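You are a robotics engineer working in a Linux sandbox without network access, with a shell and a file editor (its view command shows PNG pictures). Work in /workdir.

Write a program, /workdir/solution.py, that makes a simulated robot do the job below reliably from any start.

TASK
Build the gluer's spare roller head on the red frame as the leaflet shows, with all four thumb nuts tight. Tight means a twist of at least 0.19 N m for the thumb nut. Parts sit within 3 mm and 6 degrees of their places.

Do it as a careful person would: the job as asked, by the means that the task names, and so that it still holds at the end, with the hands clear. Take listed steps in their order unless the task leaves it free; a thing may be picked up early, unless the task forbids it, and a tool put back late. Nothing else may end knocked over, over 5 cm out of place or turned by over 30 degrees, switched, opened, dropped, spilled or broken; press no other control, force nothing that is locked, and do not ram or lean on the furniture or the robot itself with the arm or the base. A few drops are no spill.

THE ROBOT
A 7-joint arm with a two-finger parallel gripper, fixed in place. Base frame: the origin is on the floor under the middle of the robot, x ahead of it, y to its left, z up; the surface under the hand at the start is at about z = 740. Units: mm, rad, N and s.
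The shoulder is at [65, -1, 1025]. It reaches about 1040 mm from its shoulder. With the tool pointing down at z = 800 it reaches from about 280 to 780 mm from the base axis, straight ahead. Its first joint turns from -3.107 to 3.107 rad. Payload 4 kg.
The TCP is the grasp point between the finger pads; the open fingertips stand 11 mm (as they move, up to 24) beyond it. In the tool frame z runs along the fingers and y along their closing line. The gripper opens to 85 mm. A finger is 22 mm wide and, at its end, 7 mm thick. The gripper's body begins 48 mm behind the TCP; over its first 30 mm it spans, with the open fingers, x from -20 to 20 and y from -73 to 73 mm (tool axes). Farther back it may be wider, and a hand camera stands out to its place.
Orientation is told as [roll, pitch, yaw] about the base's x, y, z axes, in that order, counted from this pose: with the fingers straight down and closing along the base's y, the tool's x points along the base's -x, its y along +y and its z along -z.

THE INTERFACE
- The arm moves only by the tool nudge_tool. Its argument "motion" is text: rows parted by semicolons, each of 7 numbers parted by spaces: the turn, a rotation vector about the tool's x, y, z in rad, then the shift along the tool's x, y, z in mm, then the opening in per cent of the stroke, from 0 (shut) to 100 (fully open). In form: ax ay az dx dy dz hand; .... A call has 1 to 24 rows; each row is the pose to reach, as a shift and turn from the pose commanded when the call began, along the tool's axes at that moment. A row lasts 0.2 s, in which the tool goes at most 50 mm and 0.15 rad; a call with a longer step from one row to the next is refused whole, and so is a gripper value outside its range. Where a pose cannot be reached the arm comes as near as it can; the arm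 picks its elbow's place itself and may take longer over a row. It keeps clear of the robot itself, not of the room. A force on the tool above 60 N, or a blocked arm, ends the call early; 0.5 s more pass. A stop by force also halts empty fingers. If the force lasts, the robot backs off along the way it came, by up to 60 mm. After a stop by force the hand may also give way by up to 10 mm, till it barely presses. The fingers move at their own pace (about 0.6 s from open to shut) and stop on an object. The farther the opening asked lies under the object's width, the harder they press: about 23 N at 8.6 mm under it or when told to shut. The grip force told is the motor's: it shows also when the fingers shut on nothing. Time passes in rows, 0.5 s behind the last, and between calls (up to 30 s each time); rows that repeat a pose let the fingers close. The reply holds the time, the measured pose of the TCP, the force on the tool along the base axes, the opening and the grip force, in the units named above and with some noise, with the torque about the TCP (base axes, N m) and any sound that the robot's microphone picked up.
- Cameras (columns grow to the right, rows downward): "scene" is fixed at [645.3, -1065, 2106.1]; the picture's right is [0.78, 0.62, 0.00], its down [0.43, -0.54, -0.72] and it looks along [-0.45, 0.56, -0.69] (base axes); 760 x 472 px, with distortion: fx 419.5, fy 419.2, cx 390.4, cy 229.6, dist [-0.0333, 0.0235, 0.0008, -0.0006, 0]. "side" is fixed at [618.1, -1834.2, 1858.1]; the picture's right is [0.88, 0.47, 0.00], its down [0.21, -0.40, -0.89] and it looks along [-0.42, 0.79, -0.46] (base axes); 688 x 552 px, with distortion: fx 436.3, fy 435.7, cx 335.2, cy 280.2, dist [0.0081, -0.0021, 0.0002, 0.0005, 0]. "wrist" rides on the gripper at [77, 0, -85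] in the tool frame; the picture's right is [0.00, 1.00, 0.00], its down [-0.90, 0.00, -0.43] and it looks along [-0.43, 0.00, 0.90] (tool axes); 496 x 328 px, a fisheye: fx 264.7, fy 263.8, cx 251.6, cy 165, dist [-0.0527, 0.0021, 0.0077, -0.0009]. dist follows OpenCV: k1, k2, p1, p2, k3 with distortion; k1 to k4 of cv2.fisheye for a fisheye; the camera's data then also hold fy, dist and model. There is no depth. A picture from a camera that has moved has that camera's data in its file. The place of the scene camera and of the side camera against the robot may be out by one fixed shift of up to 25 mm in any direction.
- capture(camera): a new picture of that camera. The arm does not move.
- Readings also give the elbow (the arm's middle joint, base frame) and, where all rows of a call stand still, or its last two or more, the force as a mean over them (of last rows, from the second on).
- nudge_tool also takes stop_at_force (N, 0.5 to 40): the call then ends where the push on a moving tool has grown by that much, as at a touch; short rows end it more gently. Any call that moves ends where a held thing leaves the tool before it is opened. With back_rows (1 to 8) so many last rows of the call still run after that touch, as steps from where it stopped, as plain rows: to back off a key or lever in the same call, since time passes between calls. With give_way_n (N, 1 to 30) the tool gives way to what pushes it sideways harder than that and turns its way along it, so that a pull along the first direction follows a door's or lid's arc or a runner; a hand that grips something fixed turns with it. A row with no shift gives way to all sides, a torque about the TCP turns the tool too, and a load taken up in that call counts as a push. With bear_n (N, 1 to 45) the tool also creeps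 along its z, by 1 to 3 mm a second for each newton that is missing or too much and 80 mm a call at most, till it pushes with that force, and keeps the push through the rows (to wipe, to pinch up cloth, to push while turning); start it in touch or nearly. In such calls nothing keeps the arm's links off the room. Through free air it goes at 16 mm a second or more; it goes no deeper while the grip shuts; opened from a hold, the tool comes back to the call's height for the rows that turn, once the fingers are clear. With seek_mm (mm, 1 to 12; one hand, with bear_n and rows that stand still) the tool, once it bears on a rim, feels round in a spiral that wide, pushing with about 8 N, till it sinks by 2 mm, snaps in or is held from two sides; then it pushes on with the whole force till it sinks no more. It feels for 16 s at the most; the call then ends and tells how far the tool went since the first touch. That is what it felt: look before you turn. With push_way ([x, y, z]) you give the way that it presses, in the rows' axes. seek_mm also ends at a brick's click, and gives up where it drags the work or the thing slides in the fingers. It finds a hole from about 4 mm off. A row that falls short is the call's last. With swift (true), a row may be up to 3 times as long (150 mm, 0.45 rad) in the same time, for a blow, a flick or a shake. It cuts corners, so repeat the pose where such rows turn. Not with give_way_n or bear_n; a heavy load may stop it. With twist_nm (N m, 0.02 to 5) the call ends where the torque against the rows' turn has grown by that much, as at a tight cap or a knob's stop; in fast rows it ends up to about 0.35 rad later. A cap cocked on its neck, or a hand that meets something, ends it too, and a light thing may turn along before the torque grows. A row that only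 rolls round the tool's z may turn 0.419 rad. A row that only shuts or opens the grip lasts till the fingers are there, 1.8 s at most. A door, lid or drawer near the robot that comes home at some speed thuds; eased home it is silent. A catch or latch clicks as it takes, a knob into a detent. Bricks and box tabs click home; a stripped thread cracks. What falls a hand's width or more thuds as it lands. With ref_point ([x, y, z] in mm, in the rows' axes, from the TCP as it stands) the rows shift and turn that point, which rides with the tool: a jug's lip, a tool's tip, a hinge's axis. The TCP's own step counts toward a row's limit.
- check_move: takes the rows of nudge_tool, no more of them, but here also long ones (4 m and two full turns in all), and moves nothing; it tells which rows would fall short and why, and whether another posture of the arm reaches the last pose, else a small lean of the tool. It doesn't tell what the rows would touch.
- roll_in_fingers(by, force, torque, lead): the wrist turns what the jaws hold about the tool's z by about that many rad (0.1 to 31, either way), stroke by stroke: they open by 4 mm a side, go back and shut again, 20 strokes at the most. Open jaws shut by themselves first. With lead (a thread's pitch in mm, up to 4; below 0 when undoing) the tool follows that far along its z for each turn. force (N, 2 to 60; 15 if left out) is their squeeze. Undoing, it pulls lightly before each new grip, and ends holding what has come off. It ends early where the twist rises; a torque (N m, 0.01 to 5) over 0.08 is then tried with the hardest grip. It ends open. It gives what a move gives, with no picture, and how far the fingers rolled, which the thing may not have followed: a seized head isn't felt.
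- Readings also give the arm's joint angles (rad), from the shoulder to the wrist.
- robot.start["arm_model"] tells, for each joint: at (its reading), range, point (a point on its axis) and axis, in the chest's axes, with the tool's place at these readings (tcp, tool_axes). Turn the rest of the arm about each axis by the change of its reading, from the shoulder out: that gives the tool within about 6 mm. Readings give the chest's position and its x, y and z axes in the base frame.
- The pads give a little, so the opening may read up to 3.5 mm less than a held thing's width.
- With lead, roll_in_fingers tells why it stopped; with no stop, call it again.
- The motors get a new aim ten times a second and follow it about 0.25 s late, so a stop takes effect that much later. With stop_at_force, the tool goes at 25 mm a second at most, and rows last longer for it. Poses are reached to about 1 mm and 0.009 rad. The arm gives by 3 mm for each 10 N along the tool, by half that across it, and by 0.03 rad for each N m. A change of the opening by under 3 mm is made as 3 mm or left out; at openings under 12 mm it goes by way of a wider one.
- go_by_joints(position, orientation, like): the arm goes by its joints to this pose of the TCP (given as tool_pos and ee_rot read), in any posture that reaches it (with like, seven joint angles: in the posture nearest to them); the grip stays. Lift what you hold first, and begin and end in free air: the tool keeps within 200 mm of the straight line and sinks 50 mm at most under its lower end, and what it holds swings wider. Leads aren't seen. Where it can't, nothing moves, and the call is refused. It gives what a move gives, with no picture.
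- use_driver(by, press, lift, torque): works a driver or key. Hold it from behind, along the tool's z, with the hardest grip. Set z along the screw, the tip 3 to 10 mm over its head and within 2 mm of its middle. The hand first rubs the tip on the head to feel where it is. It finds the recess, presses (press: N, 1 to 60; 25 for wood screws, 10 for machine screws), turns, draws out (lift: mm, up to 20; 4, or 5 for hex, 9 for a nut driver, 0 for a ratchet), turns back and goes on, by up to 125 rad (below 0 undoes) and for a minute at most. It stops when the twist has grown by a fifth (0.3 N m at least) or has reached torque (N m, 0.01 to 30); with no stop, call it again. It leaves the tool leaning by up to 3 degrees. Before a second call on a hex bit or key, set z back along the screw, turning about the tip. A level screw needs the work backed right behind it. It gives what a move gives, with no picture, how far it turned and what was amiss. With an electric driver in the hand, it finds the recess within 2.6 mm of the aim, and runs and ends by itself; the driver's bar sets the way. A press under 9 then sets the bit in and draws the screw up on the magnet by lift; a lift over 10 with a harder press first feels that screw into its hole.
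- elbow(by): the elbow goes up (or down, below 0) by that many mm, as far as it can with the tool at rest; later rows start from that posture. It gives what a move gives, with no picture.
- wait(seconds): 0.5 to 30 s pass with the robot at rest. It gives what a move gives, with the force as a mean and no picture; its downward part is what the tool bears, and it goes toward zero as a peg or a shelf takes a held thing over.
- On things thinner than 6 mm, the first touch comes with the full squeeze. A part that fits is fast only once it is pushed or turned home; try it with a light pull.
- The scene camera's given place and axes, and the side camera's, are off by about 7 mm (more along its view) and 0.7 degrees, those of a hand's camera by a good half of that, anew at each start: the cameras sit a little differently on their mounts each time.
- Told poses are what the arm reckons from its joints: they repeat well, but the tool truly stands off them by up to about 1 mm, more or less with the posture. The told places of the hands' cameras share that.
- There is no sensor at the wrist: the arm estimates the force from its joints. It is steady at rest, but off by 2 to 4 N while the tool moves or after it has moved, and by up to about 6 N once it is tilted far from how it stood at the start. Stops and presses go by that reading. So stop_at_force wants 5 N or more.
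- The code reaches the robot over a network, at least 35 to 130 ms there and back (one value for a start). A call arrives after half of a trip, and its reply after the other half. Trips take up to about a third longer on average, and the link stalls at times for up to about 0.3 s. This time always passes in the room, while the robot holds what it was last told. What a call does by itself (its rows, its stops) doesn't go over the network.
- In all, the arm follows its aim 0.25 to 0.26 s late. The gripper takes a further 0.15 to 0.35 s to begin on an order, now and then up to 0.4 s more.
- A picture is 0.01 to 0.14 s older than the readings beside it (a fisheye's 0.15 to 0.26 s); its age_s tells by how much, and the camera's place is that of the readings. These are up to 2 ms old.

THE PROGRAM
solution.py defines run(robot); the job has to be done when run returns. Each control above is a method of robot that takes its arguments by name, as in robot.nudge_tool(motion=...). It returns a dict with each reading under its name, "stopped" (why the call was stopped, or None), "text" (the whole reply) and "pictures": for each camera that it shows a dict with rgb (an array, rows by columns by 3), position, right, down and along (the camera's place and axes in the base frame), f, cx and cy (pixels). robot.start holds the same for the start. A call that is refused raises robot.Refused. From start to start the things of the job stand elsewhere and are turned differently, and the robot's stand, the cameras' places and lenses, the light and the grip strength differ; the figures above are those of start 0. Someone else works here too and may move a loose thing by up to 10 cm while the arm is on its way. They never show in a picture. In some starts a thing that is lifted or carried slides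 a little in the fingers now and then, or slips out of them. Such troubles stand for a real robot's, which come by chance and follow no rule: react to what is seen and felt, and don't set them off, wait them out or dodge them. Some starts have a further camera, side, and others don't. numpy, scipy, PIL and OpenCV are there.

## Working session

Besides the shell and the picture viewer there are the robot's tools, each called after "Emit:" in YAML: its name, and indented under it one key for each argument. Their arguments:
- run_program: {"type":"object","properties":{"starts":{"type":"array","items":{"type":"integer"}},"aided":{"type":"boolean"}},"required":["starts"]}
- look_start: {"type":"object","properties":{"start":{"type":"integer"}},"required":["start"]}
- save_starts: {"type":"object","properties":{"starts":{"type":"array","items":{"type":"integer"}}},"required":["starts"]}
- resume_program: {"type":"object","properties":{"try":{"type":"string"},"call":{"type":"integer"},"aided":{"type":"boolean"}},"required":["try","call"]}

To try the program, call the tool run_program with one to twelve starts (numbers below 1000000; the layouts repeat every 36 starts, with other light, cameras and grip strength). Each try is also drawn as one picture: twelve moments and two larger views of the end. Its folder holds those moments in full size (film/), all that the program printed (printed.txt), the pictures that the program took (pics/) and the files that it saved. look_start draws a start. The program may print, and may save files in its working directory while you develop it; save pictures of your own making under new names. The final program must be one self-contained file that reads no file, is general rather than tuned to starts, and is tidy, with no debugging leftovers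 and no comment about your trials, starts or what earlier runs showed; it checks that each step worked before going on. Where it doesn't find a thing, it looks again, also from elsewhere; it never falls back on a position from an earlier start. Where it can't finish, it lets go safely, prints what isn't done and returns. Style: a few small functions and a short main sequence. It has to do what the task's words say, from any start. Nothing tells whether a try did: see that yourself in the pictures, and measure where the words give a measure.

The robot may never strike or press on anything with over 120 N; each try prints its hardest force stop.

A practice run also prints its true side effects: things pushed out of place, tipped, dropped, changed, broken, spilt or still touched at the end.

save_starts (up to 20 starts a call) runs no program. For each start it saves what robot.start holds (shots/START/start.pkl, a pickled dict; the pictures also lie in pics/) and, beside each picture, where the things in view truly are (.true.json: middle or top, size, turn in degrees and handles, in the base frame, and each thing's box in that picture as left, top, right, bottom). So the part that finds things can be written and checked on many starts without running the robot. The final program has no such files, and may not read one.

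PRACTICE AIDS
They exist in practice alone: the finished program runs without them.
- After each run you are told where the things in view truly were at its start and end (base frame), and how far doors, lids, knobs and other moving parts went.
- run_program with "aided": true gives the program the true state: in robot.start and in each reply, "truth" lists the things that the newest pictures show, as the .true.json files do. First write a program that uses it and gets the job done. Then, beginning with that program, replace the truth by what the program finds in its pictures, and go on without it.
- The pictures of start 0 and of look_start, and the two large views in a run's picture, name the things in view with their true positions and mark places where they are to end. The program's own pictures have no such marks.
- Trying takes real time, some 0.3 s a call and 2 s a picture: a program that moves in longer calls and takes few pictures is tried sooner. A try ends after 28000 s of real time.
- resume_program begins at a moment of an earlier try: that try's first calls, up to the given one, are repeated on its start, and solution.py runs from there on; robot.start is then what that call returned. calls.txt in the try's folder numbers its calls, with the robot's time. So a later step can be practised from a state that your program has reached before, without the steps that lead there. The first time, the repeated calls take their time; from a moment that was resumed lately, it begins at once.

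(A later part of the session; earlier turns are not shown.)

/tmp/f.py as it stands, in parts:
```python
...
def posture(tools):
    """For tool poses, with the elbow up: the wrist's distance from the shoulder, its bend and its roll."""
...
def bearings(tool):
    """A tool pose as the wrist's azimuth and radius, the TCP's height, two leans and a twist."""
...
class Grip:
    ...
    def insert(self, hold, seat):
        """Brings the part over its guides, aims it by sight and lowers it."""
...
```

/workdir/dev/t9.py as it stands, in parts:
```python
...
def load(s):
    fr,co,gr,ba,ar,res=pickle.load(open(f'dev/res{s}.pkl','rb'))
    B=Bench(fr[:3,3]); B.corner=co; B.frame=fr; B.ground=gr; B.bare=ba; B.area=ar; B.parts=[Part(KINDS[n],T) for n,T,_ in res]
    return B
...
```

Emit:
run_program:
  starts: [41,42,51,72,74,75,82,83,85,86,87,90]
  aided: true

```text
start 41: the program ran to its end; ended at 2423 s after 1051 calls; force stops 0; side effects: none; picture: runs/038_start41/film.png
truly, at the start (base frame, mm): roller frame middle [420.0, 381.0, 823.0], turned -134.0 degrees; glue trough middle [812.0, 194.0, 762.0], turned -45.0 degrees; short bearing block middle [294.0, 480.0, 760.0], turned -111.0 degrees; tall bearing block middle [130.0, 590.0, 773.0], turned -72.0 degrees; keeper block middle [164.0, 449.0, 758.0], turned 148.0 degrees; green buffer middle [227.0, 493.0, 758.0], turned 41.0 degrees; bridge bar middle [108.0, 549.0, 763.0], turned 46.0 degrees; short bearing block middle [575.0, 186.0, 760.0], turned -45.0 degrees; tall bearing block middle [581.0, 71.0, 773.0], turned 173.0 degrees; keeper block middle [637.0, 6.0, 759.0], turned -140.0 degrees; green buffer middle [595.0, 141.0, 758.0], turned 69.0 degrees; bridge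 bar middle [527.0, 138.0, 763.0], turned 45.0 degrees; ribbed glue roller middle [278.0, 594.0, 775.0], turned -44.0 degrees; chrome roller middle [698.0, 182.0, 775.0], turned -45.0 degrees; brass feed plate middle [333.0, 710.0, 760.0], turned -42.0 degrees; stripper comb middle [753.0, 354.0, 753.0], turned -94.0 degrees
truly, at the end (base frame, mm): roller frame middle [420.0, 381.0, 823.0], turned -134.0 degrees; glue trough middle [420.0, 381.0, 767.0], turned 46.0 degrees; short bearing block middle [360.0, 321.0, 791.0], turned 46.0 degrees; tall bearing block middle [479.0, 442.0, 826.0], turned 46.0 degrees; keeper block middle [360.0, 320.0, 859.0], turned 46.0 degrees; green buffer middle [360.0, 320.0, 872.0], turned 101.0 degrees; bridge bar middle [478.0, 442.0, 887.0], turned 46.0 degrees; short bearing block middle [479.0, 442.0, 791.0], turned 46.0 degrees; tall bearing block middle [360.0, 320.0, 826.0], turned -134.0 degrees; keeper block middle [478.0, 442.0, 859.0], turned 46.0 degrees; green buffer middle [478.0, 443.0, 872.0], turned -162.0 degrees; bridge bar middle [359.0, 320.0, 887.0], turned -134.0 degrees; ribbed glue roller middle [419.0, 381.0, 792.0], turned -134.0 degrees; chrome roller middle [419.0, 381.0, 839.0], turned 46.0 degrees; brass feed plate middle [383.0, 417.0, 818.0], turned -134.0 degrees; stripper comb middle [456.0, 345.0, 818.0], turned -134.0 degrees
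The roller head is built and its four nuts are tight.

start 42: the program ran to its end; ended at 2976 s after 1330 calls; force stops 0; side effects: none; picture: runs/038_start42/film.png
truly, at the start (base frame, mm): roller frame middle [467.0, 209.0, 823.0], turned 35.0 degrees; glue trough middle [794.0, 204.0, 753.0], turned -39.0 degrees; short bearing block middle [333.0, 324.0, 760.0], turned 120.0 degrees; tall bearing block middle [185.0, 426.0, 773.0], turned -40.0 degrees; keeper block middle [224.0, 409.0, 759.0], turned -43.0 degrees; green buffer middle [107.0, 366.0, 749.0], turned 63.0 degrees; bridge bar middle [112.0, 420.0, 763.0], turned 47.0 degrees; short bearing block middle [575.0, 45.0, 760.0], turned -45.0 degrees; tall bearing block middle [639.0, -19.0, 773.0], turned -45.0 degrees; keeper block middle [691.0, -40.0, 759.0], turned 53.0 degrees; green buffer middle [598.0, 7.0, 758.0], turned -105.0 degrees; bridge bar middle [527.0, -4.0, 763.0], turned 45.0 degrees; ribbed glue roller middle [282.0, 470.0, 775.0], turned -43.0 degrees; chrome roller middle [698.0, 40.0, 775.0], turned -45.0 degrees; brass feed plate middle [445.0, 501.0, 756.0], turned -102.0 degrees; stripper comb middle [709.0, 157.0, 765.0], turned -45.0 degrees
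truly, at the end (base frame, mm): roller frame middle [468.0, 209.0, 823.0], turned 34.0 degrees; glue trough middle [469.0, 209.0, 767.0], turned -146.0 degrees; short bearing block middle [539.0, 258.0, 791.0], turned 34.0 degrees; tall bearing block middle [399.0, 161.0, 826.0], turned -145.0 degrees; keeper block middle [398.0, 161.0, 859.0], turned -145.0 degrees; bridge bar middle [399.0, 161.0, 887.0], turned -145.0 degrees; short bearing block middle [398.0, 161.0, 791.0], turned -146.0 degrees; tall bearing block middle [538.0, 257.0, 826.0], turned -145.0 degrees; keeper block middle [538.0, 258.0, 859.0], turned 35.0 degrees; green buffer middle [539.0, 257.0, 872.0], turned -168.0 degrees; bridge bar middle [539.0, 258.0, 887.0], turned 34.0 degrees; ribbed glue roller middle [468.0, 210.0, 792.0], turned -146.0 degrees; chrome roller middle [469.0, 209.0, 839.0], turned 35.0 degrees; brass feed plate middle [497.0, 167.0, 818.0], turned 34.0 degrees; stripper comb middle [440.0, 252.0, 818.0], turned 34.0 degrees; thumb nut middle [384.0, 182.0, 899.0], turned 75.0 degrees
p138 the thumb nut is not in the fingers
The roller head is built and its four nuts are tight.

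start 51: the program ran to its end; ended at 2527 s after 1100 calls; force stops 0; side effects: none; picture: runs/038_start51/film.png
truly, at the start (base frame, mm): roller frame middle [449.0, 387.0, 823.0], turned -130.0 degrees; glue trough middle [812.0, 265.0, 762.0], turned -45.0 degrees; short bearing block middle [336.0, 496.0, 756.0], turned 23.0 degrees; tall bearing block middle [172.0, 568.0, 773.0], turned 105.0 degrees; keeper block middle [155.0, 691.0, 759.0], turned 135.0 degrees; green buffer middle [105.0, 568.0, 749.0], turned 20.0 degrees; bridge bar middle [119.0, 641.0, 763.0], turned 42.0 degrees; short bearing block middle [575.0, 257.0, 760.0], turned -45.0 degrees; tall bearing block middle [640.0, 180.0, 773.0], turned 92.0 degrees; keeper block middle [702.0, 129.0, 759.0], turned -45.0 degrees; green buffer middle [587.0, 148.0, 758.0], turned -45.0 degrees; bridge bar middle [527.0, 209.0, 763.0], turned 45.0 degrees; ribbed glue roller middle [292.0, 676.0, 775.0], turned -48.0 degrees; chrome roller middle [698.0, 252.0, 775.0], turned -45.0 degrees; brass feed plate middle [399.0, 845.0, 747.0], turned -151.0 degrees; stripper comb middle [680.0, 379.0, 765.0], turned 153.0 degrees
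truly, at the end (base frame, mm): roller frame middle [449.0, 387.0, 823.0], turned -130.0 degrees; glue trough middle [449.0, 387.0, 767.0], turned -130.0 degrees; short bearing block middle [394.0, 321.0, 791.0], turned -130.0 degrees; tall bearing block middle [503.0, 452.0, 826.0], turned 50.0 degrees; keeper block middle [503.0, 452.0, 859.0], turned 50.0 degrees; green buffer middle [503.0, 451.0, 872.0], turned -75.0 degrees; bridge bar middle [504.0, 452.0, 887.0], turned -130.0 degrees; short bearing block middle [502.0, 452.0, 791.0], turned -130.0 degrees; tall bearing block middle [395.0, 321.0, 826.0], turned 50.0 degrees; keeper block middle [395.0, 321.0, 859.0], turned -130.0 degrees; bridge bar middle [395.0, 321.0, 887.0], turned 50.0 degrees; ribbed glue roller middle [449.0, 387.0, 792.0], turned -130.0 degrees; chrome roller middle [449.0, 386.0, 839.0], turned 50.0 degrees; brass feed plate middle [409.0, 419.0, 818.0], turned -130.0 degrees; stripper comb middle [488.0, 354.0, 818.0], turned -130.0 degrees; thumb nut middle [374.0, 338.0, 899.0], turned -84.0 degrees
The roller head is built and its four nuts are tight.

start 72: the program ran to its end; ended at 2609 s after 1129 calls; force stops 0; side effects: none; picture: runs/038_start72/film.png
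truly, at the start (base frame, mm): roller frame middle [480.0, 292.0, 823.0], turned -45.0 degrees; glue trough middle [804.0, 126.0, 762.0], turned -164.0 degrees; short bearing block middle [297.0, 305.0, 750.0], turned 117.0 degrees; tall bearing block middle [112.0, 513.0, 773.0], turned -177.0 degrees; keeper block middle [176.0, 470.0, 759.0], turned -48.0 degrees; green buffer middle [127.0, 328.0, 749.0], turned -37.0 degrees; bridge bar middle [74.0, 449.0, 763.0], turned 45.0 degrees; short bearing block middle [540.0, 80.0, 760.0], turned -45.0 degrees; tall bearing block middle [644.0, -16.0, 773.0], turned -30.0 degrees; keeper block middle [667.0, -47.0, 759.0], turned -45.0 degrees; green buffer middle [547.0, -6.0, 758.0], turned 145.0 degrees; bridge bar middle [491.0, 32.0, 763.0], turned 45.0 degrees; ribbed glue roller middle [245.0, 493.0, 775.0], turned -45.0 degrees; chrome roller middle [663.0, 76.0, 775.0], turned -45.0 degrees; brass feed plate middle [308.0, 574.0, 764.0], turned -174.0 degrees; stripper comb middle [710.0, 253.0, 753.0], turned 110.0 degrees
truly, at the end (base frame, mm): roller frame middle [480.0, 292.0, 823.0], turned -45.0 degrees; glue trough middle [480.0, 292.0, 767.0], turned 135.0 degrees; short bearing block middle [420.0, 352.0, 791.0], turned -45.0 degrees; tall bearing block middle [420.0, 351.0, 826.0], turned 135.0 degrees; keeper block middle [420.0, 352.0, 859.0], turned -45.0 degrees; green buffer middle [421.0, 353.0, 872.0], turned -158.0 degrees; bridge bar middle [420.0, 353.0, 887.0], turned -45.0 degrees; short bearing block middle [541.0, 231.0, 791.0], turned -45.0 degrees; tall bearing block middle [540.0, 232.0, 826.0], turned -45.0 degrees; keeper block middle [540.0, 231.0, 859.0], turned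 -45.0 degrees; green buffer middle [540.0, 232.0, 872.0], turned -167.0 degrees; bridge bar middle [541.0, 232.0, 887.0], turned 135.0 degrees; ribbed glue roller middle [481.0, 292.0, 792.0], turned 135.0 degrees; chrome roller middle [480.0, 292.0, 839.0], turned -45.0 degrees; brass feed plate middle [444.0, 255.0, 818.0], turned -46.0 degrees; stripper comb middle [517.0, 328.0, 818.0], turned -45.0 degrees
The roller head is built and its four nuts are tight.

start 74: the program ran to its end; ended at 2537 s after 1130 calls; force stops 0; side effects: none; picture: runs/038_start74/film.png
truly, at the start (base frame, mm): roller frame middle [463.0, -18.0, 823.0], turned 94.0 degrees; glue trough middle [644.0, -359.0, 762.0], turned -60.0 degrees; short bearing block middle [438.0, 185.0, 760.0], turned -90.0 degrees; tall bearing block middle [428.0, 398.0, 773.0], turned -78.0 degrees; keeper block middle [454.0, 241.0, 759.0], turned 152.0 degrees; green buffer middle [419.0, 319.0, 758.0], turned 58.0 degrees; bridge bar middle [370.0, 365.0, 763.0], turned 0.0 degrees; short bearing block middle [332.0, -330.0, 757.0], turned -51.0 degrees; tall bearing block middle [430.0, -292.0, 773.0], turned 48.0 degrees; keeper block middle [444.0, -369.0, 759.0], turned 77.0 degrees; green buffer middle [426.0, -409.0, 758.0], turned -92.0 degrees; bridge bar middle [370.0, -225.0, 763.0], turned 0.0 degrees; ribbed glue roller middle [522.0, 275.0, 775.0], turned -90.0 degrees; chrome roller middle [522.0, -315.0, 775.0], turned -90.0 degrees; brass feed plate middle [649.0, 222.0, 756.0], turned -130.0 degrees; stripper comb middle [685.0, -193.0, 753.0], turned -170.0 degrees
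truly, at the end (base frame, mm): roller frame middle [462.0, -18.0, 823.0], turned 94.0 degrees; glue trough middle [462.0, -18.0, 767.0], turned -86.0 degrees; short bearing block middle [456.0, 66.0, 791.0], turned -86.0 degrees; tall bearing block middle [456.0, 66.0, 826.0], turned -86.0 degrees; keeper block middle [456.0, 66.0, 859.0], turned 94.0 degrees; bridge bar middle [468.0, -103.0, 887.0], turned -86.0 degrees; short bearing block middle [468.0, -103.0, 791.0], turned 94.0 degrees; tall bearing block middle [468.0, -103.0, 826.0], turned 94.0 degrees; keeper block middle [468.0, -103.0, 859.0], turned 94.0 degrees; green buffer middle [468.0, -104.0, 872.0], turned -43.0 degrees; bridge bar middle [457.0, 66.0, 887.0], turned 94.0 degrees; ribbed glue roller middle [462.0, -19.0, 792.0], turned 94.0 degrees; chrome roller middle [462.0, -19.0, 839.0], turned -86.0 degrees; brass feed plate middle [513.0, -15.0, 818.0], turned 94.0 degrees; stripper comb middle [411.0, -21.0, 818.0], turned 94.0 degrees; thumb nut middle [482.0, 69.0, 899.0], turned 136.0 degrees
p21 the glue trough has shifted too far in the fingers
p106 the fingers got no grip on the green buffer
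The roller head is built and its four nuts are tight.

start 75: the program ran to its end; ended at 2642 s after 1125 calls; force stops 0; side effects: none; picture: runs/038_start75/film.png
truly, at the start (base frame, mm): roller frame middle [416.0, 462.0, 823.0], turned 44.0 degrees; glue trough middle [795.0, 343.0, 762.0], turned -112.0 degrees; short bearing block middle [271.0, 551.0, 760.0], turned 123.0 degrees; tall bearing block middle [116.0, 581.0, 769.0], turned -32.0 degrees; keeper block middle [37.0, 636.0, 750.0], turned 57.0 degrees; green buffer middle [169.0, 625.0, 758.0], turned 125.0 degrees; bridge bar middle [93.0, 682.0, 763.0], turned 38.0 degrees; short bearing block middle [552.0, 303.0, 760.0], turned -148.0 degrees; tall bearing block middle [641.0, 210.0, 773.0], turned -100.0 degrees; keeper block middle [667.0, 165.0, 759.0], turned -45.0 degrees; green buffer middle [584.0, 232.0, 758.0], turned -131.0 degrees; bridge bar middle [491.0, 244.0, 763.0], turned 45.0 degrees; ribbed glue roller middle [268.0, 706.0, 775.0], turned -52.0 degrees; chrome roller middle [663.0, 288.0, 775.0], turned -45.0 degrees; brass feed plate middle [362.0, 821.0, 755.0], turned 172.0 degrees; stripper comb middle [673.0, 404.0, 765.0], turned -45.0 degrees
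truly, at the end (base frame, mm): roller frame middle [415.0, 464.0, 823.0], turned 45.0 degrees; glue trough middle [415.0, 464.0, 767.0], turned -135.0 degrees; short bearing block middle [475.0, 524.0, 791.0], turned -135.0 degrees; tall bearing block middle [355.0, 404.0, 826.0], turned 45.0 degrees; keeper block middle [354.0, 404.0, 859.0], turned 45.0 degrees; bridge bar middle [354.0, 404.0, 887.0], turned 45.0 degrees; short bearing block middle [355.0, 405.0, 791.0], turned 45.0 degrees; tall bearing block middle [475.0, 524.0, 826.0], turned 45.0 degrees; keeper block middle [475.0, 524.0, 859.0], turned 45.0 degrees; green buffer middle [475.0, 525.0, 872.0], turned -23.0 degrees; bridge bar middle [475.0, 524.0, 887.0], turned -135.0 degrees; ribbed glue roller middle [415.0, 464.0, 792.0], turned -135.0 degrees; chrome roller middle [415.0, 464.0, 839.0], turned 45.0 degrees; brass feed plate middle [451.0, 428.0, 818.0], turned 44.0 degrees; stripper comb middle [379.0, 500.0, 818.0], turned 45.0 degrees; thumb nut middle [337.0, 422.0, 899.0], turned 96.0 degrees
The roller head is built and its four nuts are tight.

start 82: the program ran to its end; ended at 2642 s after 1113 calls; force stops 0; side effects: none; picture: runs/038_start82/film.png
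truly, at the start (base frame, mm): roller frame middle [400.0, 419.0, 823.0], turned 50.0 degrees; glue trough middle [759.0, 218.0, 762.0], turned 45.0 degrees; short bearing block middle [274.0, 482.0, 760.0], turned -36.0 degrees; tall bearing block middle [103.0, 590.0, 773.0], turned -78.0 degrees; keeper block middle [141.0, 524.0, 759.0], turned 58.0 degrees; green buffer middle [63.0, 474.0, 749.0], turned -168.0 degrees; bridge bar middle [39.0, 555.0, 763.0], turned 45.0 degrees; short bearing block middle [498.0, 162.0, 760.0], turned -24.0 degrees; tall bearing block middle [569.0, 125.0, 773.0], turned -43.0 degrees; keeper block middle [597.0, 70.0, 759.0], turned -73.0 degrees; green buffer middle [633.0, 120.0, 758.0], turned 131.0 degrees; bridge bar middle [457.0, 137.0, 763.0], turned 47.0 degrees; ribbed glue roller middle [210.0, 599.0, 775.0], turned -45.0 degrees; chrome roller middle [626.0, 187.0, 775.0], turned -43.0 degrees; brass feed plate middle [324.0, 670.0, 756.0], turned -166.0 degrees; stripper comb middle [628.0, 331.0, 762.0], turned 43.0 degrees
truly, at the end (base frame, mm): roller frame middle [400.0, 419.0, 823.0], turned 50.0 degrees; glue trough middle [400.0, 419.0, 767.0], turned 50.0 degrees; short bearing block middle [454.0, 484.0, 791.0], turned 50.0 degrees; tall bearing block middle [454.0, 484.0, 826.0], turned 50.0 degrees; keeper block middle [454.0, 484.0, 859.0], turned 50.0 degrees; green buffer middle [454.0, 484.0, 872.0], turned -65.0 degrees; bridge bar middle [344.0, 354.0, 887.0], turned 50.0 degrees; short bearing block middle [346.0, 354.0, 791.0], turned 50.0 degrees; tall bearing block middle [345.0, 353.0, 826.0], turned 50.0 degrees; keeper block middle [345.0, 354.0, 859.0], turned 50.0 degrees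; green buffer middle [345.0, 355.0, 872.0], turned -103.0 degrees; bridge bar middle [454.0, 485.0, 887.0], turned -130.0 degrees; ribbed glue roller middle [400.0, 419.0, 792.0], turned -130.0 degrees; chrome roller middle [400.0, 418.0, 839.0], turned 50.0 degrees; brass feed plate middle [439.0, 386.0, 818.0], turned 50.0 degrees; stripper comb middle [360.0, 452.0, 818.0], turned 50.0 degrees
The roller head is built and its four nuts are tight.

start 83: the program ran to its end; ended at 2607 s after 1154 calls; force stops 0; side effects: none; picture: runs/038_start83/film.png
truly, at the start (base frame, mm): roller frame middle [507.0, 329.0, 823.0], turned -54.0 degrees; glue trough middle [812.0, 124.0, 762.0], turned -45.0 degrees; short bearing block middle [398.0, 445.0, 760.0], turned -64.0 degrees; tall bearing block middle [188.0, 419.0, 773.0], turned -14.0 degrees; keeper block middle [115.0, 417.0, 755.0], turned -42.0 degrees; green buffer middle [144.0, 392.0, 749.0], turned 11.0 degrees; bridge bar middle [110.0, 484.0, 763.0], turned 45.0 degrees; short bearing block middle [575.0, 115.0, 760.0], turned -45.0 degrees; tall bearing block middle [598.0, 59.0, 773.0], turned 45.0 degrees; keeper block middle [702.0, -12.0, 759.0], turned -45.0 degrees; green buffer middle [635.0, 88.0, 758.0], turned 46.0 degrees; bridge bar middle [527.0, 67.0, 763.0], turned 45.0 degrees; ribbed glue roller middle [281.0, 528.0, 775.0], turned -45.0 degrees; chrome roller middle [698.0, 111.0, 775.0], turned -45.0 degrees; brass feed plate middle [393.0, 561.0, 756.0], turned 28.0 degrees; stripper comb middle [763.0, 285.0, 752.0], turned 111.0 degrees
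truly, at the end (base frame, mm): roller frame middle [507.0, 329.0, 823.0], turned -54.0 degrees; glue trough middle [507.0, 328.0, 767.0], turned -54.0 degrees; short bearing block middle [457.0, 398.0, 791.0], turned -54.0 degrees; tall bearing block middle [457.0, 398.0, 826.0], turned -54.0 degrees; keeper block middle [457.0, 398.0, 859.0], turned -54.0 degrees; green buffer middle [457.0, 399.0, 872.0], turned 5.0 degrees; bridge bar middle [458.0, 398.0, 887.0], turned -54.0 degrees; short bearing block middle [558.0, 260.0, 791.0], turned -54.0 degrees; tall bearing block middle [558.0, 260.0, 826.0], turned 126.0 degrees; keeper block middle [558.0, 261.0, 859.0], turned -54.0 degrees; green buffer middle [558.0, 261.0, 872.0], turned 66.0 degrees; bridge bar middle [558.0, 261.0, 887.0], turned 126.0 degrees; ribbed glue roller middle [508.0, 329.0, 792.0], turned -54.0 degrees; chrome roller middle [508.0, 329.0, 839.0], turned 126.0 degrees; brass feed plate middle [466.0, 299.0, 818.0], turned -54.0 degrees; stripper comb middle [549.0, 359.0, 818.0], turned -54.0 degrees
p38 the robot refused a move (row 1 steps farther than a row can
The roller head is built and its four nuts are tight.

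start 85: the program ran to its end; ended at 2743 s after 1177 calls; force stops 0; side effects: none; picture: runs/038_start85/film.png
truly, at the start (base frame, mm): roller frame middle [375.0, 361.0, 823.0], turned 43.0 degrees; glue trough middle [804.0, 270.0, 758.0], turned -135.0 degrees; short bearing block middle [255.0, 470.0, 760.0], turned -116.0 degrees; tall bearing block middle [185.0, 507.0, 773.0], turned -3.0 degrees; keeper block middle [146.0, 567.0, 759.0], turned -98.0 degrees; green buffer middle [78.0, 618.0, 758.0], turned 134.0 degrees; bridge bar middle [39.0, 555.0, 763.0], turned 45.0 degrees; short bearing block middle [511.0, 201.0, 760.0], turned 155.0 degrees; tall bearing block middle [588.0, 147.0, 773.0], turned 126.0 degrees; keeper block middle [641.0, 86.0, 759.0], turned 6.0 degrees; green buffer middle [525.0, 74.0, 758.0], turned -45.0 degrees; bridge bar middle [465.0, 135.0, 763.0], turned 45.0 degrees; ribbed glue roller middle [210.0, 599.0, 775.0], turned -45.0 degrees; chrome roller middle [636.0, 177.0, 775.0], turned -45.0 degrees; brass feed plate middle [303.0, 780.0, 747.0], turned -15.0 degrees; stripper comb middle [722.0, 303.0, 758.0], turned -117.0 degrees
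truly, at the end (base frame, mm): roller frame middle [375.0, 361.0, 823.0], turned 43.0 degrees; glue trough middle [375.0, 361.0, 767.0], turned -137.0 degrees; short bearing block middle [438.0, 418.0, 791.0], turned -137.0 degrees; tall bearing block middle [437.0, 419.0, 826.0], turned 43.0 degrees; keeper block middle [438.0, 418.0, 859.0], turned 43.0 degrees; bridge bar middle [314.0, 303.0, 887.0], turned 43.0 degrees; short bearing block middle [313.0, 303.0, 791.0], turned -137.0 degrees; tall bearing block middle [313.0, 303.0, 826.0], turned -137.0 degrees; green buffer middle [438.0, 418.0, 872.0], turned 78.0 degrees; bridge bar middle [438.0, 417.0, 887.0], turned -137.0 degrees; ribbed glue roller middle [376.0, 361.0, 792.0], turned -137.0 degrees; chrome roller middle [376.0, 361.0, 839.0], turned 43.0 degrees; brass feed plate middle [410.0, 323.0, 818.0], turned 42.0 degrees; stripper comb middle [341.0, 398.0, 818.0], turned 43.0 degrees; thumb nut middle [295.0, 322.0, 899.0], turned 57.0 degrees; thumb nut middle [420.0, 438.0, 899.0], turned 13.0 degrees
p62 the fingers got no grip on the feed plate
The roller head is built and its four nuts are tight.

start 86: the program ran to its end; ended at 2638 s after 1117 calls; force stops 0; side effects: none; picture: runs/038_start86/film.png
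truly, at the start (base frame, mm): roller frame middle [472.0, 265.0, 823.0], turned 53.0 degrees; glue trough middle [807.0, 128.0, 761.0], turned 116.0 degrees; short bearing block middle [372.0, 341.0, 751.0], turned -40.0 degrees; tall bearing block middle [127.0, 526.0, 773.0], turned -111.0 degrees; keeper block middle [155.0, 428.0, 759.0], turned 105.0 degrees; green buffer middle [242.0, 426.0, 758.0], turned 25.0 degrees; bridge bar middle [82.0, 449.0, 763.0], turned 50.0 degrees; short bearing block middle [557.0, 48.0, 760.0], turned -166.0 degrees; tall bearing block middle [610.0, -15.0, 773.0], turned 13.0 degrees; keeper block middle [650.0, -42.0, 759.0], turned -45.0 degrees; green buffer middle [552.0, -28.0, 758.0], turned -45.0 degrees; bridge bar middle [491.0, 32.0, 763.0], turned 45.0 degrees; ribbed glue roller middle [248.0, 508.0, 775.0], turned -40.0 degrees; chrome roller middle [663.0, 76.0, 775.0], turned -45.0 degrees; brass feed plate middle [327.0, 648.0, 753.0], turned 100.0 degrees; stripper comb middle [678.0, 216.0, 763.0], turned 161.0 degrees
truly, at the end (base frame, mm): roller frame middle [472.0, 265.0, 823.0], turned 53.0 degrees; glue trough middle [472.0, 266.0, 767.0], turned 53.0 degrees; short bearing block middle [421.0, 198.0, 791.0], turned 53.0 degrees; tall bearing block middle [421.0, 198.0, 826.0], turned 53.0 degrees; keeper block middle [523.0, 333.0, 859.0], turned 53.0 degrees; green buffer middle [524.0, 333.0, 872.0], turned -73.0 degrees; bridge bar middle [421.0, 198.0, 887.0], turned -127.0 degrees; short bearing block middle [524.0, 334.0, 791.0], turned -127.0 degrees; tall bearing block middle [524.0, 333.0, 826.0], turned 53.0 degrees; keeper block middle [421.0, 198.0, 859.0], turned -127.0 degrees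; green buffer middle [421.0, 198.0, 872.0], turned -78.0 degrees; bridge bar middle [523.0, 333.0, 887.0], turned 53.0 degrees; ribbed glue roller middle [471.0, 265.0, 792.0], turned -127.0 degrees; chrome roller middle [473.0, 266.0, 839.0], turned 53.0 degrees; brass feed plate middle [513.0, 234.0, 818.0], turned 53.0 degrees; stripper comb middle [431.0, 297.0, 818.0], turned 53.0 degrees
The roller head is built and its four nuts are tight.

start 87: the program ran to its end; ended at 2574 s after 1126 calls; force stops 0; side effects: none; picture: runs/038_start87/film.png
truly, at the start (base frame, mm): roller frame middle [449.0, 387.0, 823.0], turned -130.0 degrees; glue trough middle [812.0, 265.0, 762.0], turned -45.0 degrees; short bearing block middle [336.0, 496.0, 756.0], turned 23.0 degrees; tall bearing block middle [172.0, 568.0, 773.0], turned 105.0 degrees; keeper block middle [155.0, 691.0, 759.0], turned 135.0 degrees; green buffer middle [105.0, 568.0, 749.0], turned 20.0 degrees; bridge bar middle [119.0, 641.0, 763.0], turned 42.0 degrees; short bearing block middle [575.0, 257.0, 760.0], turned -45.0 degrees; tall bearing block middle [640.0, 180.0, 773.0], turned 92.0 degrees; keeper block middle [702.0, 129.0, 759.0], turned -45.0 degrees; green buffer middle [587.0, 148.0, 758.0], turned -45.0 degrees; bridge bar middle [527.0, 209.0, 763.0], turned 45.0 degrees; ribbed glue roller middle [292.0, 676.0, 775.0], turned -48.0 degrees; chrome roller middle [698.0, 252.0, 775.0], turned -45.0 degrees; brass feed plate middle [399.0, 845.0, 747.0], turned -151.0 degrees; stripper comb middle [680.0, 379.0, 765.0], turned 153.0 degrees
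truly, at the end (base frame, mm): roller frame middle [449.0, 387.0, 823.0], turned -130.0 degrees; glue trough middle [449.0, 387.0, 767.0], turned 50.0 degrees; short bearing block middle [395.0, 322.0, 791.0], turned -129.0 degrees; tall bearing block middle [504.0, 452.0, 826.0], turned 50.0 degrees; keeper block middle [504.0, 452.0, 859.0], turned 50.0 degrees; green buffer middle [504.0, 453.0, 872.0], turned -75.0 degrees; bridge bar middle [504.0, 452.0, 887.0], turned -130.0 degrees; short bearing block middle [503.0, 453.0, 791.0], turned -129.0 degrees; tall bearing block middle [395.0, 321.0, 826.0], turned 50.0 degrees; keeper block middle [395.0, 322.0, 859.0], turned -130.0 degrees; green buffer middle [394.0, 323.0, 872.0], turned -65.0 degrees; bridge bar middle [394.0, 322.0, 887.0], turned 50.0 degrees; ribbed glue roller middle [450.0, 387.0, 792.0], turned -129.0 degrees; chrome roller middle [450.0, 387.0, 839.0], turned 50.0 degrees; brass feed plate middle [410.0, 420.0, 818.0], turned -130.0 degrees; stripper comb middle [488.0, 354.0, 818.0], turned -130.0 degrees
The roller head is built and its four nuts are tight.

start 90: the program ran to its end; ended at 2879 s after 1259 calls; force stops 0; side effects: none; picture: runs/038_start90/film.png
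truly, at the start (base frame, mm): roller frame middle [462.0, 295.0, 823.0], turned -48.0 degrees; glue trough middle [796.0, 150.0, 762.0], turned 161.0 degrees; short bearing block middle [288.0, 418.0, 760.0], turned -48.0 degrees; tall bearing block middle [167.0, 551.0, 773.0], turned -48.0 degrees; keeper block middle [173.0, 388.0, 756.0], turned 1.0 degrees; green buffer middle [280.0, 463.0, 758.0], turned 99.0 degrees; bridge bar middle [117.0, 505.0, 763.0], turned 42.0 degrees; short bearing block middle [568.0, 101.0, 760.0], turned -28.0 degrees; tall bearing block middle [677.0, 39.0, 773.0], turned -43.0 degrees; keeper block middle [702.0, 0.0, 759.0], turned -44.0 degrees; green buffer middle [586.0, 17.0, 758.0], turned -44.0 degrees; bridge bar middle [524.0, 75.0, 763.0], turned 46.0 degrees; ribbed glue roller middle [290.0, 541.0, 775.0], turned -48.0 degrees; chrome roller middle [694.0, 123.0, 775.0], turned -44.0 degrees; brass feed plate middle [435.0, 538.0, 756.0], turned 25.0 degrees; stripper comb middle [721.0, 278.0, 759.0], turned 12.0 degrees
truly, at the end (base frame, mm): roller frame middle [462.0, 295.0, 823.0], turned -48.0 degrees; glue trough middle [462.0, 295.0, 767.0], turned 132.0 degrees; short bearing block middle [404.0, 358.0, 791.0], turned -48.0 degrees; tall bearing block middle [404.0, 358.0, 826.0], turned -48.0 degrees; keeper block middle [404.0, 358.0, 859.0], turned -47.0 degrees; green buffer middle [404.0, 358.0, 872.0], turned 80.0 degrees; bridge bar middle [404.0, 358.0, 887.0], turned -48.0 degrees; short bearing block middle [518.0, 232.0, 791.0], turned -48.0 degrees; tall bearing block middle [519.0, 231.0, 826.0], turned -48.0 degrees; keeper block middle [518.0, 232.0, 859.0], turned -48.0 degrees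; green buffer middle [518.0, 231.0, 872.0], turned -9.0 degrees; bridge bar middle [518.0, 231.0, 887.0], turned 132.0 degrees; ribbed glue roller middle [461.0, 294.0, 792.0], turned 132.0 degrees; chrome roller middle [462.0, 294.0, 839.0], turned -48.0 degrees; brass feed plate middle [423.0, 261.0, 818.0], turned -48.0 degrees; stripper comb middle [499.0, 329.0, 818.0], turned -48.0 degrees
p60 the feed plate is not in the fingers
p150 the thumb nut is not in the fingers
The roller head is built and its four nuts are tight.
```

```bash
cd /workdir; cat runs/038_start83/log.txt | cut -c1-230 | grep -n -B14 -A8 "TROUBLE"; tail -3 runs/038_start83/calls.txt | cut -c1-200
```

```text
25-p32 == short bearing block [575. 116. 760.] tilt 0 merit 0.62 t 344.6
26-p32 plan w21 o35 lean0 c0.3 > w21 o29 lean0 c0.5 at [558. 261. 780.] tip [ 0.  0. 12.] True
27-p32 elbow -2.67 None
28-p32 grip 0.49 20.7 42.9
29-p32 elbow 36.36 None
30-p33 hand [-0.8  0.1  0.   0.   0.  -0. ] e0.52
31-p33 frame [-0.1 -0.1 -0.1 -0.1] e0.57 l3047
32-p34 hand [-0.   0.1  0.   0.   0.  -0. ] e0.52
33-p34 frame [0.2 0.3 0.  0.1] e0.59 l3290
34-p34 settled [-0.19 -0.55 -0.2 ] [ 0.   -0.   -0.08] 0.26
35-p34 lowered 0.3 107.11
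36-p36 frame [-0.2 -0.5  0.1 -0.2] e0.52 l6225
37-p36 check shift 0.6 tilt 0.4 [-0.1  0.5 -0.3] e0.51 l822
38-p36 elbow 40.06 None
39:p38 TROUBLE the robot refused a move (row 1 steps farther than a row can; nothing moved)
40-p41 again missing [] 228 MB 94 cpu
41-p44 == short bearing block [399. 445. 760.] tilt 0 merit 0.68 t 472.3
42-p44 plan w41 o55 lean0 c0.0 > w41 o55 lean0 c0.2 at [ 25. 578. 740.] tip [0. 0. 7.] False
43-p44 grip 0.34 40.8 42.7
44-p44 elbow -19.23 None
45-p45 hand [-0.3  0.3  0.   0.  -0.   0. ] e0.67
46-p48 == short bearing block [ 25. 579. 751.] tilt 0 merit 0.71 t 524.0
47-p48 plan w21 o35 lean0 c0.0 > w21 o29 lean0 c0.5 at [457. 398. 780.] tip [0. 0. 9.] True
1151 2606.2 s nudge_tool
1152 2607.0 s nudge_tool
1153 2607.0 s capture
```

```bash
cd /workdir && for s in 42 90 85 74; do echo "#### $s"; cut -c1-200 runs/038_start$s/log.txt | grep -B7 -A7 "TROUBLE"; done
```

```text
#### 42
p133 elbow 37.22 None
p135 frame [-0.6  0.   0.  -0. ] e0.55 l1630
p135 check shift 1.2 tilt 0.2 [ 1.   0.1 -0.7] e0.49 l800
p138 == thumb nut [258. 285. 757.] tilt 0 merit 0.72 t 1936.6
p138 plan w24 o38 lean0 c0.0 > w24 o32 lean0 c0.7 at [523. 279. 899.] tip [0. 0. 5.] True
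p138 grip 0.54 24.9 38.6
p138 travel tool_pos: [257.9, 284.4, 890.1] / wrist_force: [1.2, -1.5, -0.7] / ft_torque: [0.27, 0.12, -0.11] / gripper_width: 0.0 / gripper_force: 31.3 / stopped in row 4: the held thing left the too
p138 TROUBLE the thumb nut is not in the fingers
p141 again missing [] 268 MB 148 cpu
p144 == thumb nut [259. 286. 757.] tilt 0 merit 0.76 t 1991.2
p144 plan w24 o38 lean0 c0.0 > w24 o32 lean0 c0.7 at [523. 279. 899.] tip [0. 0. 5.] True
p144 elbow 70.88 None
p144 grip 0.36 24.1 39.4
p145 hand [-0.9  0.3 -0.   0.  -0.  -0. ] e0.59
p145 frame [-0.2 -0.   0.  -0.3] e0.53 l897
#### 90
p57 frame [0.1 0.2 0.1 0. ] e0.56 l3931
p57 check shift 1.1 tilt 0.1 [-0.5 -0.8  0.6] e0.66 l2832
p57 elbow -43.8 None
p60 == feed plate [432. 537. 757.] tilt 0 merit 0.81 t 683.4
p60 plan w4 o18 lean0 c0.0 > w4 o12 lean0 c0.2 at [422. 260. 811.] tip [53. -7.  8.] True
p60 grip 0.46 4.0 18.8
p60 travel tool_pos: [454.4, 220.3, 958.6] / wrist_force: [1.8, 1.1, -0.2] / ft_torque: [-0.01, 0.28, 0.03] / gripper_width: 0.0 / gripper_force: 17.6 / stopped in row 13: the held thing left the tool
p60 TROUBLE the feed plate is not in the fingers
p63 again missing ['feed plate'] 229 MB 113 cpu
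p72 frame [-0.3  0.5 -0.  -0.1] e0.49 l25004
p72 again missing [] 286 MB 125 cpu
p75 == feed plate [460. 263. 821.] tilt 5 merit 0.73 t 809.8
p75 plan w4 o18 lean15 c0.1 > w4 o12 lean10 c0.1 at [423. 261. 811.] tip [-53. -15.   7.] True
p75 grip 0.7 4.0 19.1
p76 hand [ 1.8  0.2 -0.   0.  -0.  -0. ] e0.27 SLID [-0.3  0.2  7.8  1.6 -0.9 -0.4] e0.67
--
p147 roll : 5.847 / strokes: 4 / stopped: the twist at the wrist rose to the torque asked for 922.6 -2.28
p149 elbow -68.49 None
p150 == thumb nut [215. 356. 757.] tilt 0 merit 0.75 t 1905.8
p150 plan w24 o38 lean0 c0.0 > w24 o32 lean0 c0.7 at [498. 214. 899.] tip [0. 0. 5.] True
p150 elbow -72.4 None
p150 grip 0.57 23.2 21.8
p150 travel tool_pos: [215.0, 355.9, 912.5] / wrist_force: [1.8, 1.9, 0.9] / ft_torque: [-0.15, 0.22, 0.1] / gripper_width: 0.0 / gripper_force: 18.1 / stopped in row 5: the held thing left the tool; 
p150 TROUBLE the thumb nut is not in the fingers
p153 again missing [] 286 MB 181 cpu
p156 == thumb nut [202. 349. 752.] tilt 90 merit 0.71 t 1960.9
p156 plan w24 o38 lean0 c0.0 > w24 o38 lean0 c0.1 at [ 17. 572. 752.] tip [ 0.  2. 10.] False
p156 elbow 32.18 None
p156 grip 0.11 23.2 21.6
p157 hand [ 1.2  0.2 -0.  -0.   0.  -0. ] e0.48
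p160 == thumb nut [764.  -5. 757.] tilt 0 merit 0.79 t 2021.1
#### 85
p59 frame [ 0.1  0.2 -0.1  0. ] e0.61 l5230
p59 check shift 0.7 tilt 0.1 [-0.4 -0.5  0.4] e0.71 l2650
p59 elbow 60.02 None
p62 == feed plate [304. 780. 748.] tilt 0 merit 0.84 t 724.0
p62 plan w4 o18 lean20 c0.1 > w4 o12 lean20 c0.3 at [411. 323. 811.] tip [-53.  -0.  11.] True
p62 elbow -6.73 None
p62 grip 0.98 0.0 34.3
p62 TROUBLE the fingers got no grip on the feed plate
p64 elbow 49.37 None
p65 again missing [] 228 MB 109 cpu
p68 == feed plate [370. 818. 748.] tilt 0 merit 0.86 t 784.5
p68 plan w4 o18 lean30 c0.3 > w4 o12 lean30 c0.4 at [411. 323. 811.] tip [-53.  -8.  11.] True
p68 grip 0.24 4.0 39.5
p69 hand [ 0.1 -1.   0.   0.  -0.  -0. ] e0.49 SLID [-0.2  0.1  1.2  0.6  0.1 -0.1] e0.78
p69 frame [ 0.5 -0.1  0.1 -0.1] e0.56 l1400
#### 74
p19 elbow 24.67 None
p19 grip 0.6 30.0 0.1
p20 hand [-0.6  0.2  0.  -0.  -0.  -0. ] e0.58
p20 frame [ 0.1  0.2 -0.   0.2] e0.65 l1428
p21 hand [-0.3 -0.   0.  -0.  -0.   0. ] e0.45 SLID [-1.9 -0.2 -4.6 -0.3 -7.3 -0. ] e0.57
p21 frame [ 0.4 -0.3  0.2 -0.1] e0.58 l2952
p21 headroom 3.88
p21 TROUBLE the glue trough has shifted too far in the fingers
p23 elbow -26.03 None
p24 again missing [] 228 MB 49 cpu
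p25 elbow 52.0 None
p27 == glue trough [ 643. -359.  763.] tilt 0 merit 0.81 t 239.8
p27 plan w24 o10 lean0 c0.0 > w24 o10 lean0 c0.5 at [462. -18. 754.] tip [ 0.  0. 12.] True
p27 grip 0.58 30.4 0.0
p28 hand [-0.6  0.1  0.  -0.  -0.  -0. ] e0.53
--
p103 frame [-0.1 -0.2 -0.  -0.3] e0.53 l2457
p103 check shift 0.4 tilt 0.5 [-0.2 -0.4  0.2] e0.58 l527
p104 elbow -42.63 None
p106 == green buffer [418. 318. 758.] tilt 0 merit 0.91 t 1190.7
p106 plan w20 o34 lean0 c0.0 > w20 o28 lean0 c0.0 at [456.  67. 864.] tip [0. 0. 4.] True
p106 elbow 21.93 None
p106 grip 0.59 0.0 32.5
p106 TROUBLE the fingers got no grip on the green buffer
p109 again missing [] 242 MB 119 cpu
p112 == green buffer [379. 246. 758.] tilt 0 merit 0.95 t 1243.1
p112 plan w20 o34 lean0 c0.0 > w20 o28 lean0 c0.0 at [456.  67. 864.] tip [0. 0. 4.] True
p112 grip 0.4 18.8 44.5
p113 hand [ 0.1 -0.1  0.  -0.  -0.  -0. ] e0.68
p113 frame [-0.5  0.   0.1  0.2] e0.62 l1653
p114 hand [ 0.2 -0.   0.   0.   0.   0. ] e0.54
```

```bash
cd /workdir && grep -h " roll " runs/038_*/log.txt | grep -v "^$" | awk '{print $4,$7,$(NF-1),$NF}' | awk '{printf "%s | ", $0; if (NR%3==0) print ""}' | head -60; grep -h " roll " runs/038_*/log.txt | grep stopped | sed 's/.*stopped//' | cut -c1-50 | sort | uniq -c
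```

```text
16.406 6 927.0 -3.06 | 12.566 5 921.7 -3.06 | 9.006 5 923.0 -2.1 | 
16.232 6 926.7 -3.06 | 12.566 5 921.8 -3.06 | 9.006 6 923.8 -2.37 | 
15.882 6 927.6 -3.01 | 15.533 6 922.1 -2.88 | 6.51 5 922.7 -0.42 | 
15.533 6 928.9 -2.82 | 15.708 6 923.1 -2.82 | 6.51 5 922.2 -0.55 | 
16.057 6 928.7 -3.07 | 15.708 6 922.2 -3.06 | 6.301 5 924.5 -0.44 | 
15.882 6 928.2 -3.04 | 15.708 6 923.0 -3.04 | 5.864 4 923.3 -2.35 | 
16.581 6 929.5 -3.06 | 12.566 5 923.3 -3.06 | 9.006 5 923.7 -2.23 | 
16.581 6 927.4 -3.06 | 15.708 6 923.2 -3.06 | 5.672 5 923.1 -2.04 | 
16.057 6 927.2 -3.06 | 12.566 5 923.4 -3.05 | 9.652 6 923.6 -0.74 | 
16.232 6 928.2 -3.06 | 12.741 5 922.6 -3.05 | 8.988 6 921.9 -2.23 | 
15.708 6 927.6 -2.82 | 15.708 6 921.4 -2.83 | 6.51 5 922.8 -0.52 | 
15.533 6 926.2 -2.77 | 15.708 6 921.5 -2.75 | 6.51 5 922.2 -0.28 | 
15.882 6 926.2 -2.96 | 15.708 6 921.9 -2.94 | 6.51 5 921.4 -0.55 | 
16.232 6 927.1 -3.06 | 15.708 6 922.6 -3.06 | 6.51 5 922.3 -0.67 | 
16.057 6 926.9 -3.06 | 15.708 6 921.6 -3.05 | 5.864 4 922.9 -2.24 | 
16.232 6 927.1 -3.06 | 15.708 6 921.1 -3.06 | 5.847 4 923.3 -2.37 | 
16.406 6 925.9 -3.06 | 12.566 5 922.1 -3.06 | 8.988 5 922.2 -2.4 | 
16.232 6 926.3 -3.06 | 15.708 6 922.5 -3.05 | 5.864 4 923.8 -2.38 | 
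16.581 6 927.3 -3.06 | 15.708 6 921.1 -3.05 | 5.742 5 923.2 -2.23 | 
16.406 6 927.2 -3.06 | 15.708 6 921.2 -3.06 | 5.864 4 922.2 -2.22 | 
15.533 6 926.5 -2.76 | 15.708 6 921.6 -2.78 | 7.208 5 921.9 0.08 | 
15.359 6 926.9 -2.75 | 15.708 6 921.8 -2.76 | 7.208 5 923.8 0.14 | 
16.232 6 927.6 -3.06 | 12.566 5 920.4 -3.06 | 9.006 5 921.9 -2.44 | 
16.057 6 927.3 -3.05 | 15.708 6 921.7 -3.06 | 5.847 4 922.5 -2.39 | 
15.533 6 926.7 -2.83 | 15.708 6 920.5 -2.84 | 6.301 5 922.8 -0.71 | 
15.708 6 926.7 -2.9 | 15.533 6 920.8 -2.75 | 6.51 5 923.0 -0.45 | 
16.232 6 926.9 -3.05 | 12.566 5 922.7 -3.06 | 9.442 6 923.0 -0.64 | 
16.232 6 927.5 -3.06 | 12.566 5 920.8 -3.05 | 9.442 6 923.0 -0.61 | 
15.533 6 927.4 -2.84 | 15.708 6 922.5 -2.82 | 6.51 5 923.1 -0.37 | 
15.882 6 925.6 -3.03 | 15.708 6 922.7 -3.05 | 5.847 5 923.1 -2.32 | 
15.882 6 926.2 -2.93 | 15.533 6 922.2 -2.79 | 6.51 5 922.3 -0.52 | 
16.057 6 928.0 -3.05 | 15.708 6 921.4 -3.07 | 6.51 5 922.6 -0.53 | 
15.882 6 928.9 -2.92 | 15.708 6 921.3 -2.94 | 6.301 5 922.4 -0.33 | 
15.708 6 926.8 -2.91 | 15.708 6 921.7 -2.9 | 6.51 5 922.5 -0.52 | 
13.439 5 925.3 -2.82 | 12.566 5 919.7 -2.82 | 9.425 4 920.6 -2.82 | 
2.74 4 924.1 -1.49 | 16.406 6 927.5 -3.06 | 12.566 5 921.8 -3.06 | 
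8.988 5 923.6 -2.26 | 15.882 6 928.5 -3.02 | 15.708 6 921.6 -3.01 | 
6.51 5 923.2 -0.51 | 16.057 6 926.5 -3.06 | 15.533 6 921.2 -2.94 | 
6.51 5 924.1 -0.6 | 16.581 6 927.0 -3.06 | 15.708 6 921.8 -3.06 | 
5.847 4 921.4 -2.15 | 16.406 6 926.8 -3.06 | 12.566 5 922.3 -3.06 | 
8.988 6 922.6 -2.22 | 16.232 6 929.7 -3.06 | 15.708 6 922.5 -3.05 | 
5.585 4 922.9 -2.52 | 16.232 6 928.3 -3.06 | 12.741 5 921.9 -3.06 | 
9.006 5 924.0 -2.42 | 15.533 6 928.3 -2.68 | 15.882 6 921.6 -2.83 | 
6.51 5 923.4 -0.53 | 15.533 6 927.0 -2.78 | 15.708 6 922.8 -2.76 | 
6.51 5 923.7 -0.24 | 15.882 6 926.0 -2.96 | 15.708 6 921.9 -2.96 | 
5.847 4 922.6 -2.28 | 16.232 6 926.2 -3.06 | 15.708 6 920.3 -3.06 | 
5.864 4 923.3 -2.34 | 16.057 6 924.6 -3.06 | 15.533 6 922.7 -3.04 | 
12.566 5 921.5 -3.04 | 3.526 5 923.3 -1.01 | 16.232 6 925.8 -3.05 | 
12.566 5 921.6 -3.06 | 9.006 5 921.3 -2.36 |      48 : the twist at the wrist rose to the torque asked 
```

```bash
cd /workdir && python - <<'EOF'
import pickle, numpy as np
np.set_printoptions(suppress=True, linewidth=200, precision=3)
d=pickle.load(open('runs/038_start83/log.pkl','rb'))
for n in d['notes']:
    if n[0] in (37,38) and n[1]=='reckon': print(n[0], n[2][0], round(n[2][1],1), round(n[2][2],1))
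import sys; sys.path.insert(0,'/tmp'); import f
for i in (35,36,37,38,39):
    T=d['pics'][i]['tool']; print(i, T[:3,3], f.bearings(T), f.posture(T), d['pics'][i]['time'])
EOF
caps=$(grep -n capture runs/038_start83/calls.txt | sed -n '38p' | cut -d: -f1); sed -n "$((caps-3)),$((caps+10))p" runs/038_start83/calls.txt
```

```text
37 [-0.316  0.024 -1.075 -0.001 -0.007 -0.004] 13.6 0.0
37 [-0.411  0.903 -0.352  0.002 -0.002 -0.006] 9.4 38.3
37 [ 0.023  0.11  -0.559  0.001 -0.003 -0.004] 5.3 0.5
37 [-0.023 -0.015 -0.512  0.001 -0.003 -0.004] 4.9 0.0
38 [-0.015  1.625  1.379  0.011  0.002  0.001] 42.2 1.3
38 [41.479 23.511  1.24  -0.156 -0.706  2.657] 638567.9 47.7
38 [-1.945 -2.724  9.315 -0.     0.    -0.   ] 541.5 0.2
38 [ 0.363 -0.105  0.208  0.001  0.001  0.002] 1.9 92.0
38 [ 0.143 -0.121  0.245 -0.001  0.001  0.002] 1.8 0.2
38 [ 0.143 -0.121  0.245 -0.001  0.001  0.002] 1.8 0.0
35 [586.  265.8 892.5] [  0.409 647.482 892.5     0.112   0.193  -2.522] (np.float64(669.2571058290571), np.float64(0.9925763403304868), np.float64(-2.505901065372588)) 416.4
36 [375.9 448.9 839. ] [  0.994 484.275 839.     -0.065  -0.209  -2.021] (np.float64(497.99437453275607), np.float64(0.5623485121138864), np.float64(-2.1092475092200775)) 426.1
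37 [386.9 486.3 830.9] [  1.063 708.442 830.9    -0.165   0.416  -1.44 ] (np.float64(713.5072872983417), np.float64(0.9548007267403895), np.float64(-1.4319338358331577)) 431.4
38 [432.1 403.2 921.2] [  0.708 526.247 921.2     0.209  -0.061  -1.09 ] (np.float64(562.3935985882749), np.float64(0.8422912278741935), np.float64(-0.9739283650470335)) 439.4
39 [409.5 459.9 928.5] [  0.921 577.013 928.5    -0.     -0.002  -0.001] (np.float64(615.0709493189173), np.float64(0.9457110892068017), np.float64(-0.001368706613438557)) 445.4
233 429.9 s nudge_tool
234 430.6 s nudge_tool
235 431.4 s nudge_tool
236 431.4 s capture
237 433.5 s nudge_tool
238 434.2 s nudge_tool
239 435.1 s nudge_tool
240 437.7 s nudge_tool
241 438.4 s nudge_tool
242 439.4 s nudge_tool
243 439.5 s capture
244 440.3 s nudge_tool
245 443.9 s nudge_tool
246 444.6 s nudge_tool
```

```bash
cd /workdir && grep -h " travel " runs/03[08]_*/log.txt | cut -c1-300; python - <<'EOF'
import pickle, numpy as np, glob
np.set_printoptions(suppress=True, linewidth=200, precision=3)
for r in sorted(glob.glob('runs/03[08]_*')):
    d=pickle.load(open(r+'/log.pkl','rb'))
    for n in d['notes']:
        if n[1]=='reckon' and (np.linalg.norm(n[2][0][:3])>6 or np.linalg.norm(n[2][0][3:])>0.04): print(r[5:], n[0], n[2][0], round(n[2][2],1))
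EOF
```

```text
p119 travel tool_pos: [740.2, 14.3, 923.6] / wrist_force: [-0.2, -0.4, -0.6] / ft_torque: [0.17, -0.01, 0.09] / gripper_width: 0.0 / gripper_force: 30.8 / stopped in row 6: the held thing left the tool; the commanded pose is now the measured one
p59 travel tool_pos: [667.1, 203.0, 914.9] / wrist_force: [-0.4, -0.9, -1.2] / ft_torque: [-0.02, -0.27, -0.02] / gripper_width: 0.0 / gripper_force: 30.7 / stopped in row 5: the held thing left the tool; the commanded pose is now the measured one
p103 travel tool_pos: [310.2, 338.5, 956.8] / wrist_force: [-0.7, 1.2, -1.8] / ft_torque: [-0.07, -0.2, -0.01] / gripper_width: 0.0 / gripper_force: 34.7 / heard: thud / stopped in row 10: the held thing left the tool; the commanded pose is now the measured one
p152 travel tool_pos: [491.3, 140.6, 955.9] / wrist_force: [1.1, -1.3, -1.6] / ft_torque: [0.26, 0.02, 0.08] / gripper_width: 0.0 / gripper_force: 34.6 / heard: thud / stopped in row 7: the held thing left the tool; the commanded pose is now the measured one
p138 travel tool_pos: [257.9, 284.4, 890.1] / wrist_force: [1.2, -1.5, -0.7] / ft_torque: [0.27, 0.12, -0.11] / gripper_width: 0.0 / gripper_force: 31.3 / stopped in row 4: the held thing left the tool; the commanded pose is now the measured one
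p60 travel tool_pos: [454.4, 220.3, 958.6] / wrist_force: [1.8, 1.1, -0.2] / ft_torque: [-0.01, 0.28, 0.03] / gripper_width: 0.0 / gripper_force: 17.6 / stopped in row 13: the held thing left the tool; the commanded pose is now the measured one
p150 travel tool_pos: [215.0, 355.9, 912.5] / wrist_force: [1.8, 1.9, 0.9] / ft_torque: [-0.15, 0.22, 0.1] / gripper_width: 0.0 / gripper_force: 18.1 / stopped in row 5: the held thing left the tool; the commanded pose is now the measured one
030_start40 173 [-8.069 33.097  0.51  -0.095 -0.026 -0.006] 87.5
030_start40 173 [  2.296 -11.346  -0.428   0.024   0.007  -0.009] 41.7
030_start40 173 [ 2.256 -7.64   1.4    0.028  0.004  0.007] 0.0
030_start40 173 [  2.884 -10.502  -3.628   0.034   0.014   0.004] 0.0
030_start42 41 [-4.992 -0.355  3.499 -0.003 -0.004 -0.001] 0.0
030_start48 57 [-5.318 -0.464 -3.141  0.002 -0.01  -0.005] 0.0
030_start48 57 [ 5.455  0.702  4.063 -0.002  0.011  0.002] 0.0
030_start48 183 [-2.829 10.931  0.804 -0.03  -0.01  -0.005] 46.6
030_start48 183 [ 2.229 -9.782 -0.716  0.028  0.005  0.   ] 0.1
030_start53 152 [ 0.161 -2.409  9.001  0.002 -0.009  0.   ] 0.8
038_start75 32 [ 5.373 -2.169  7.309  0.01   0.008 -0.006] 0.1
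038_start83 38 [41.479 23.511  1.24  -0.156 -0.706  2.657] 47.7
038_start83 38 [-1.945 -2.724  9.315 -0.     0.    -0.   ] 0.2
```

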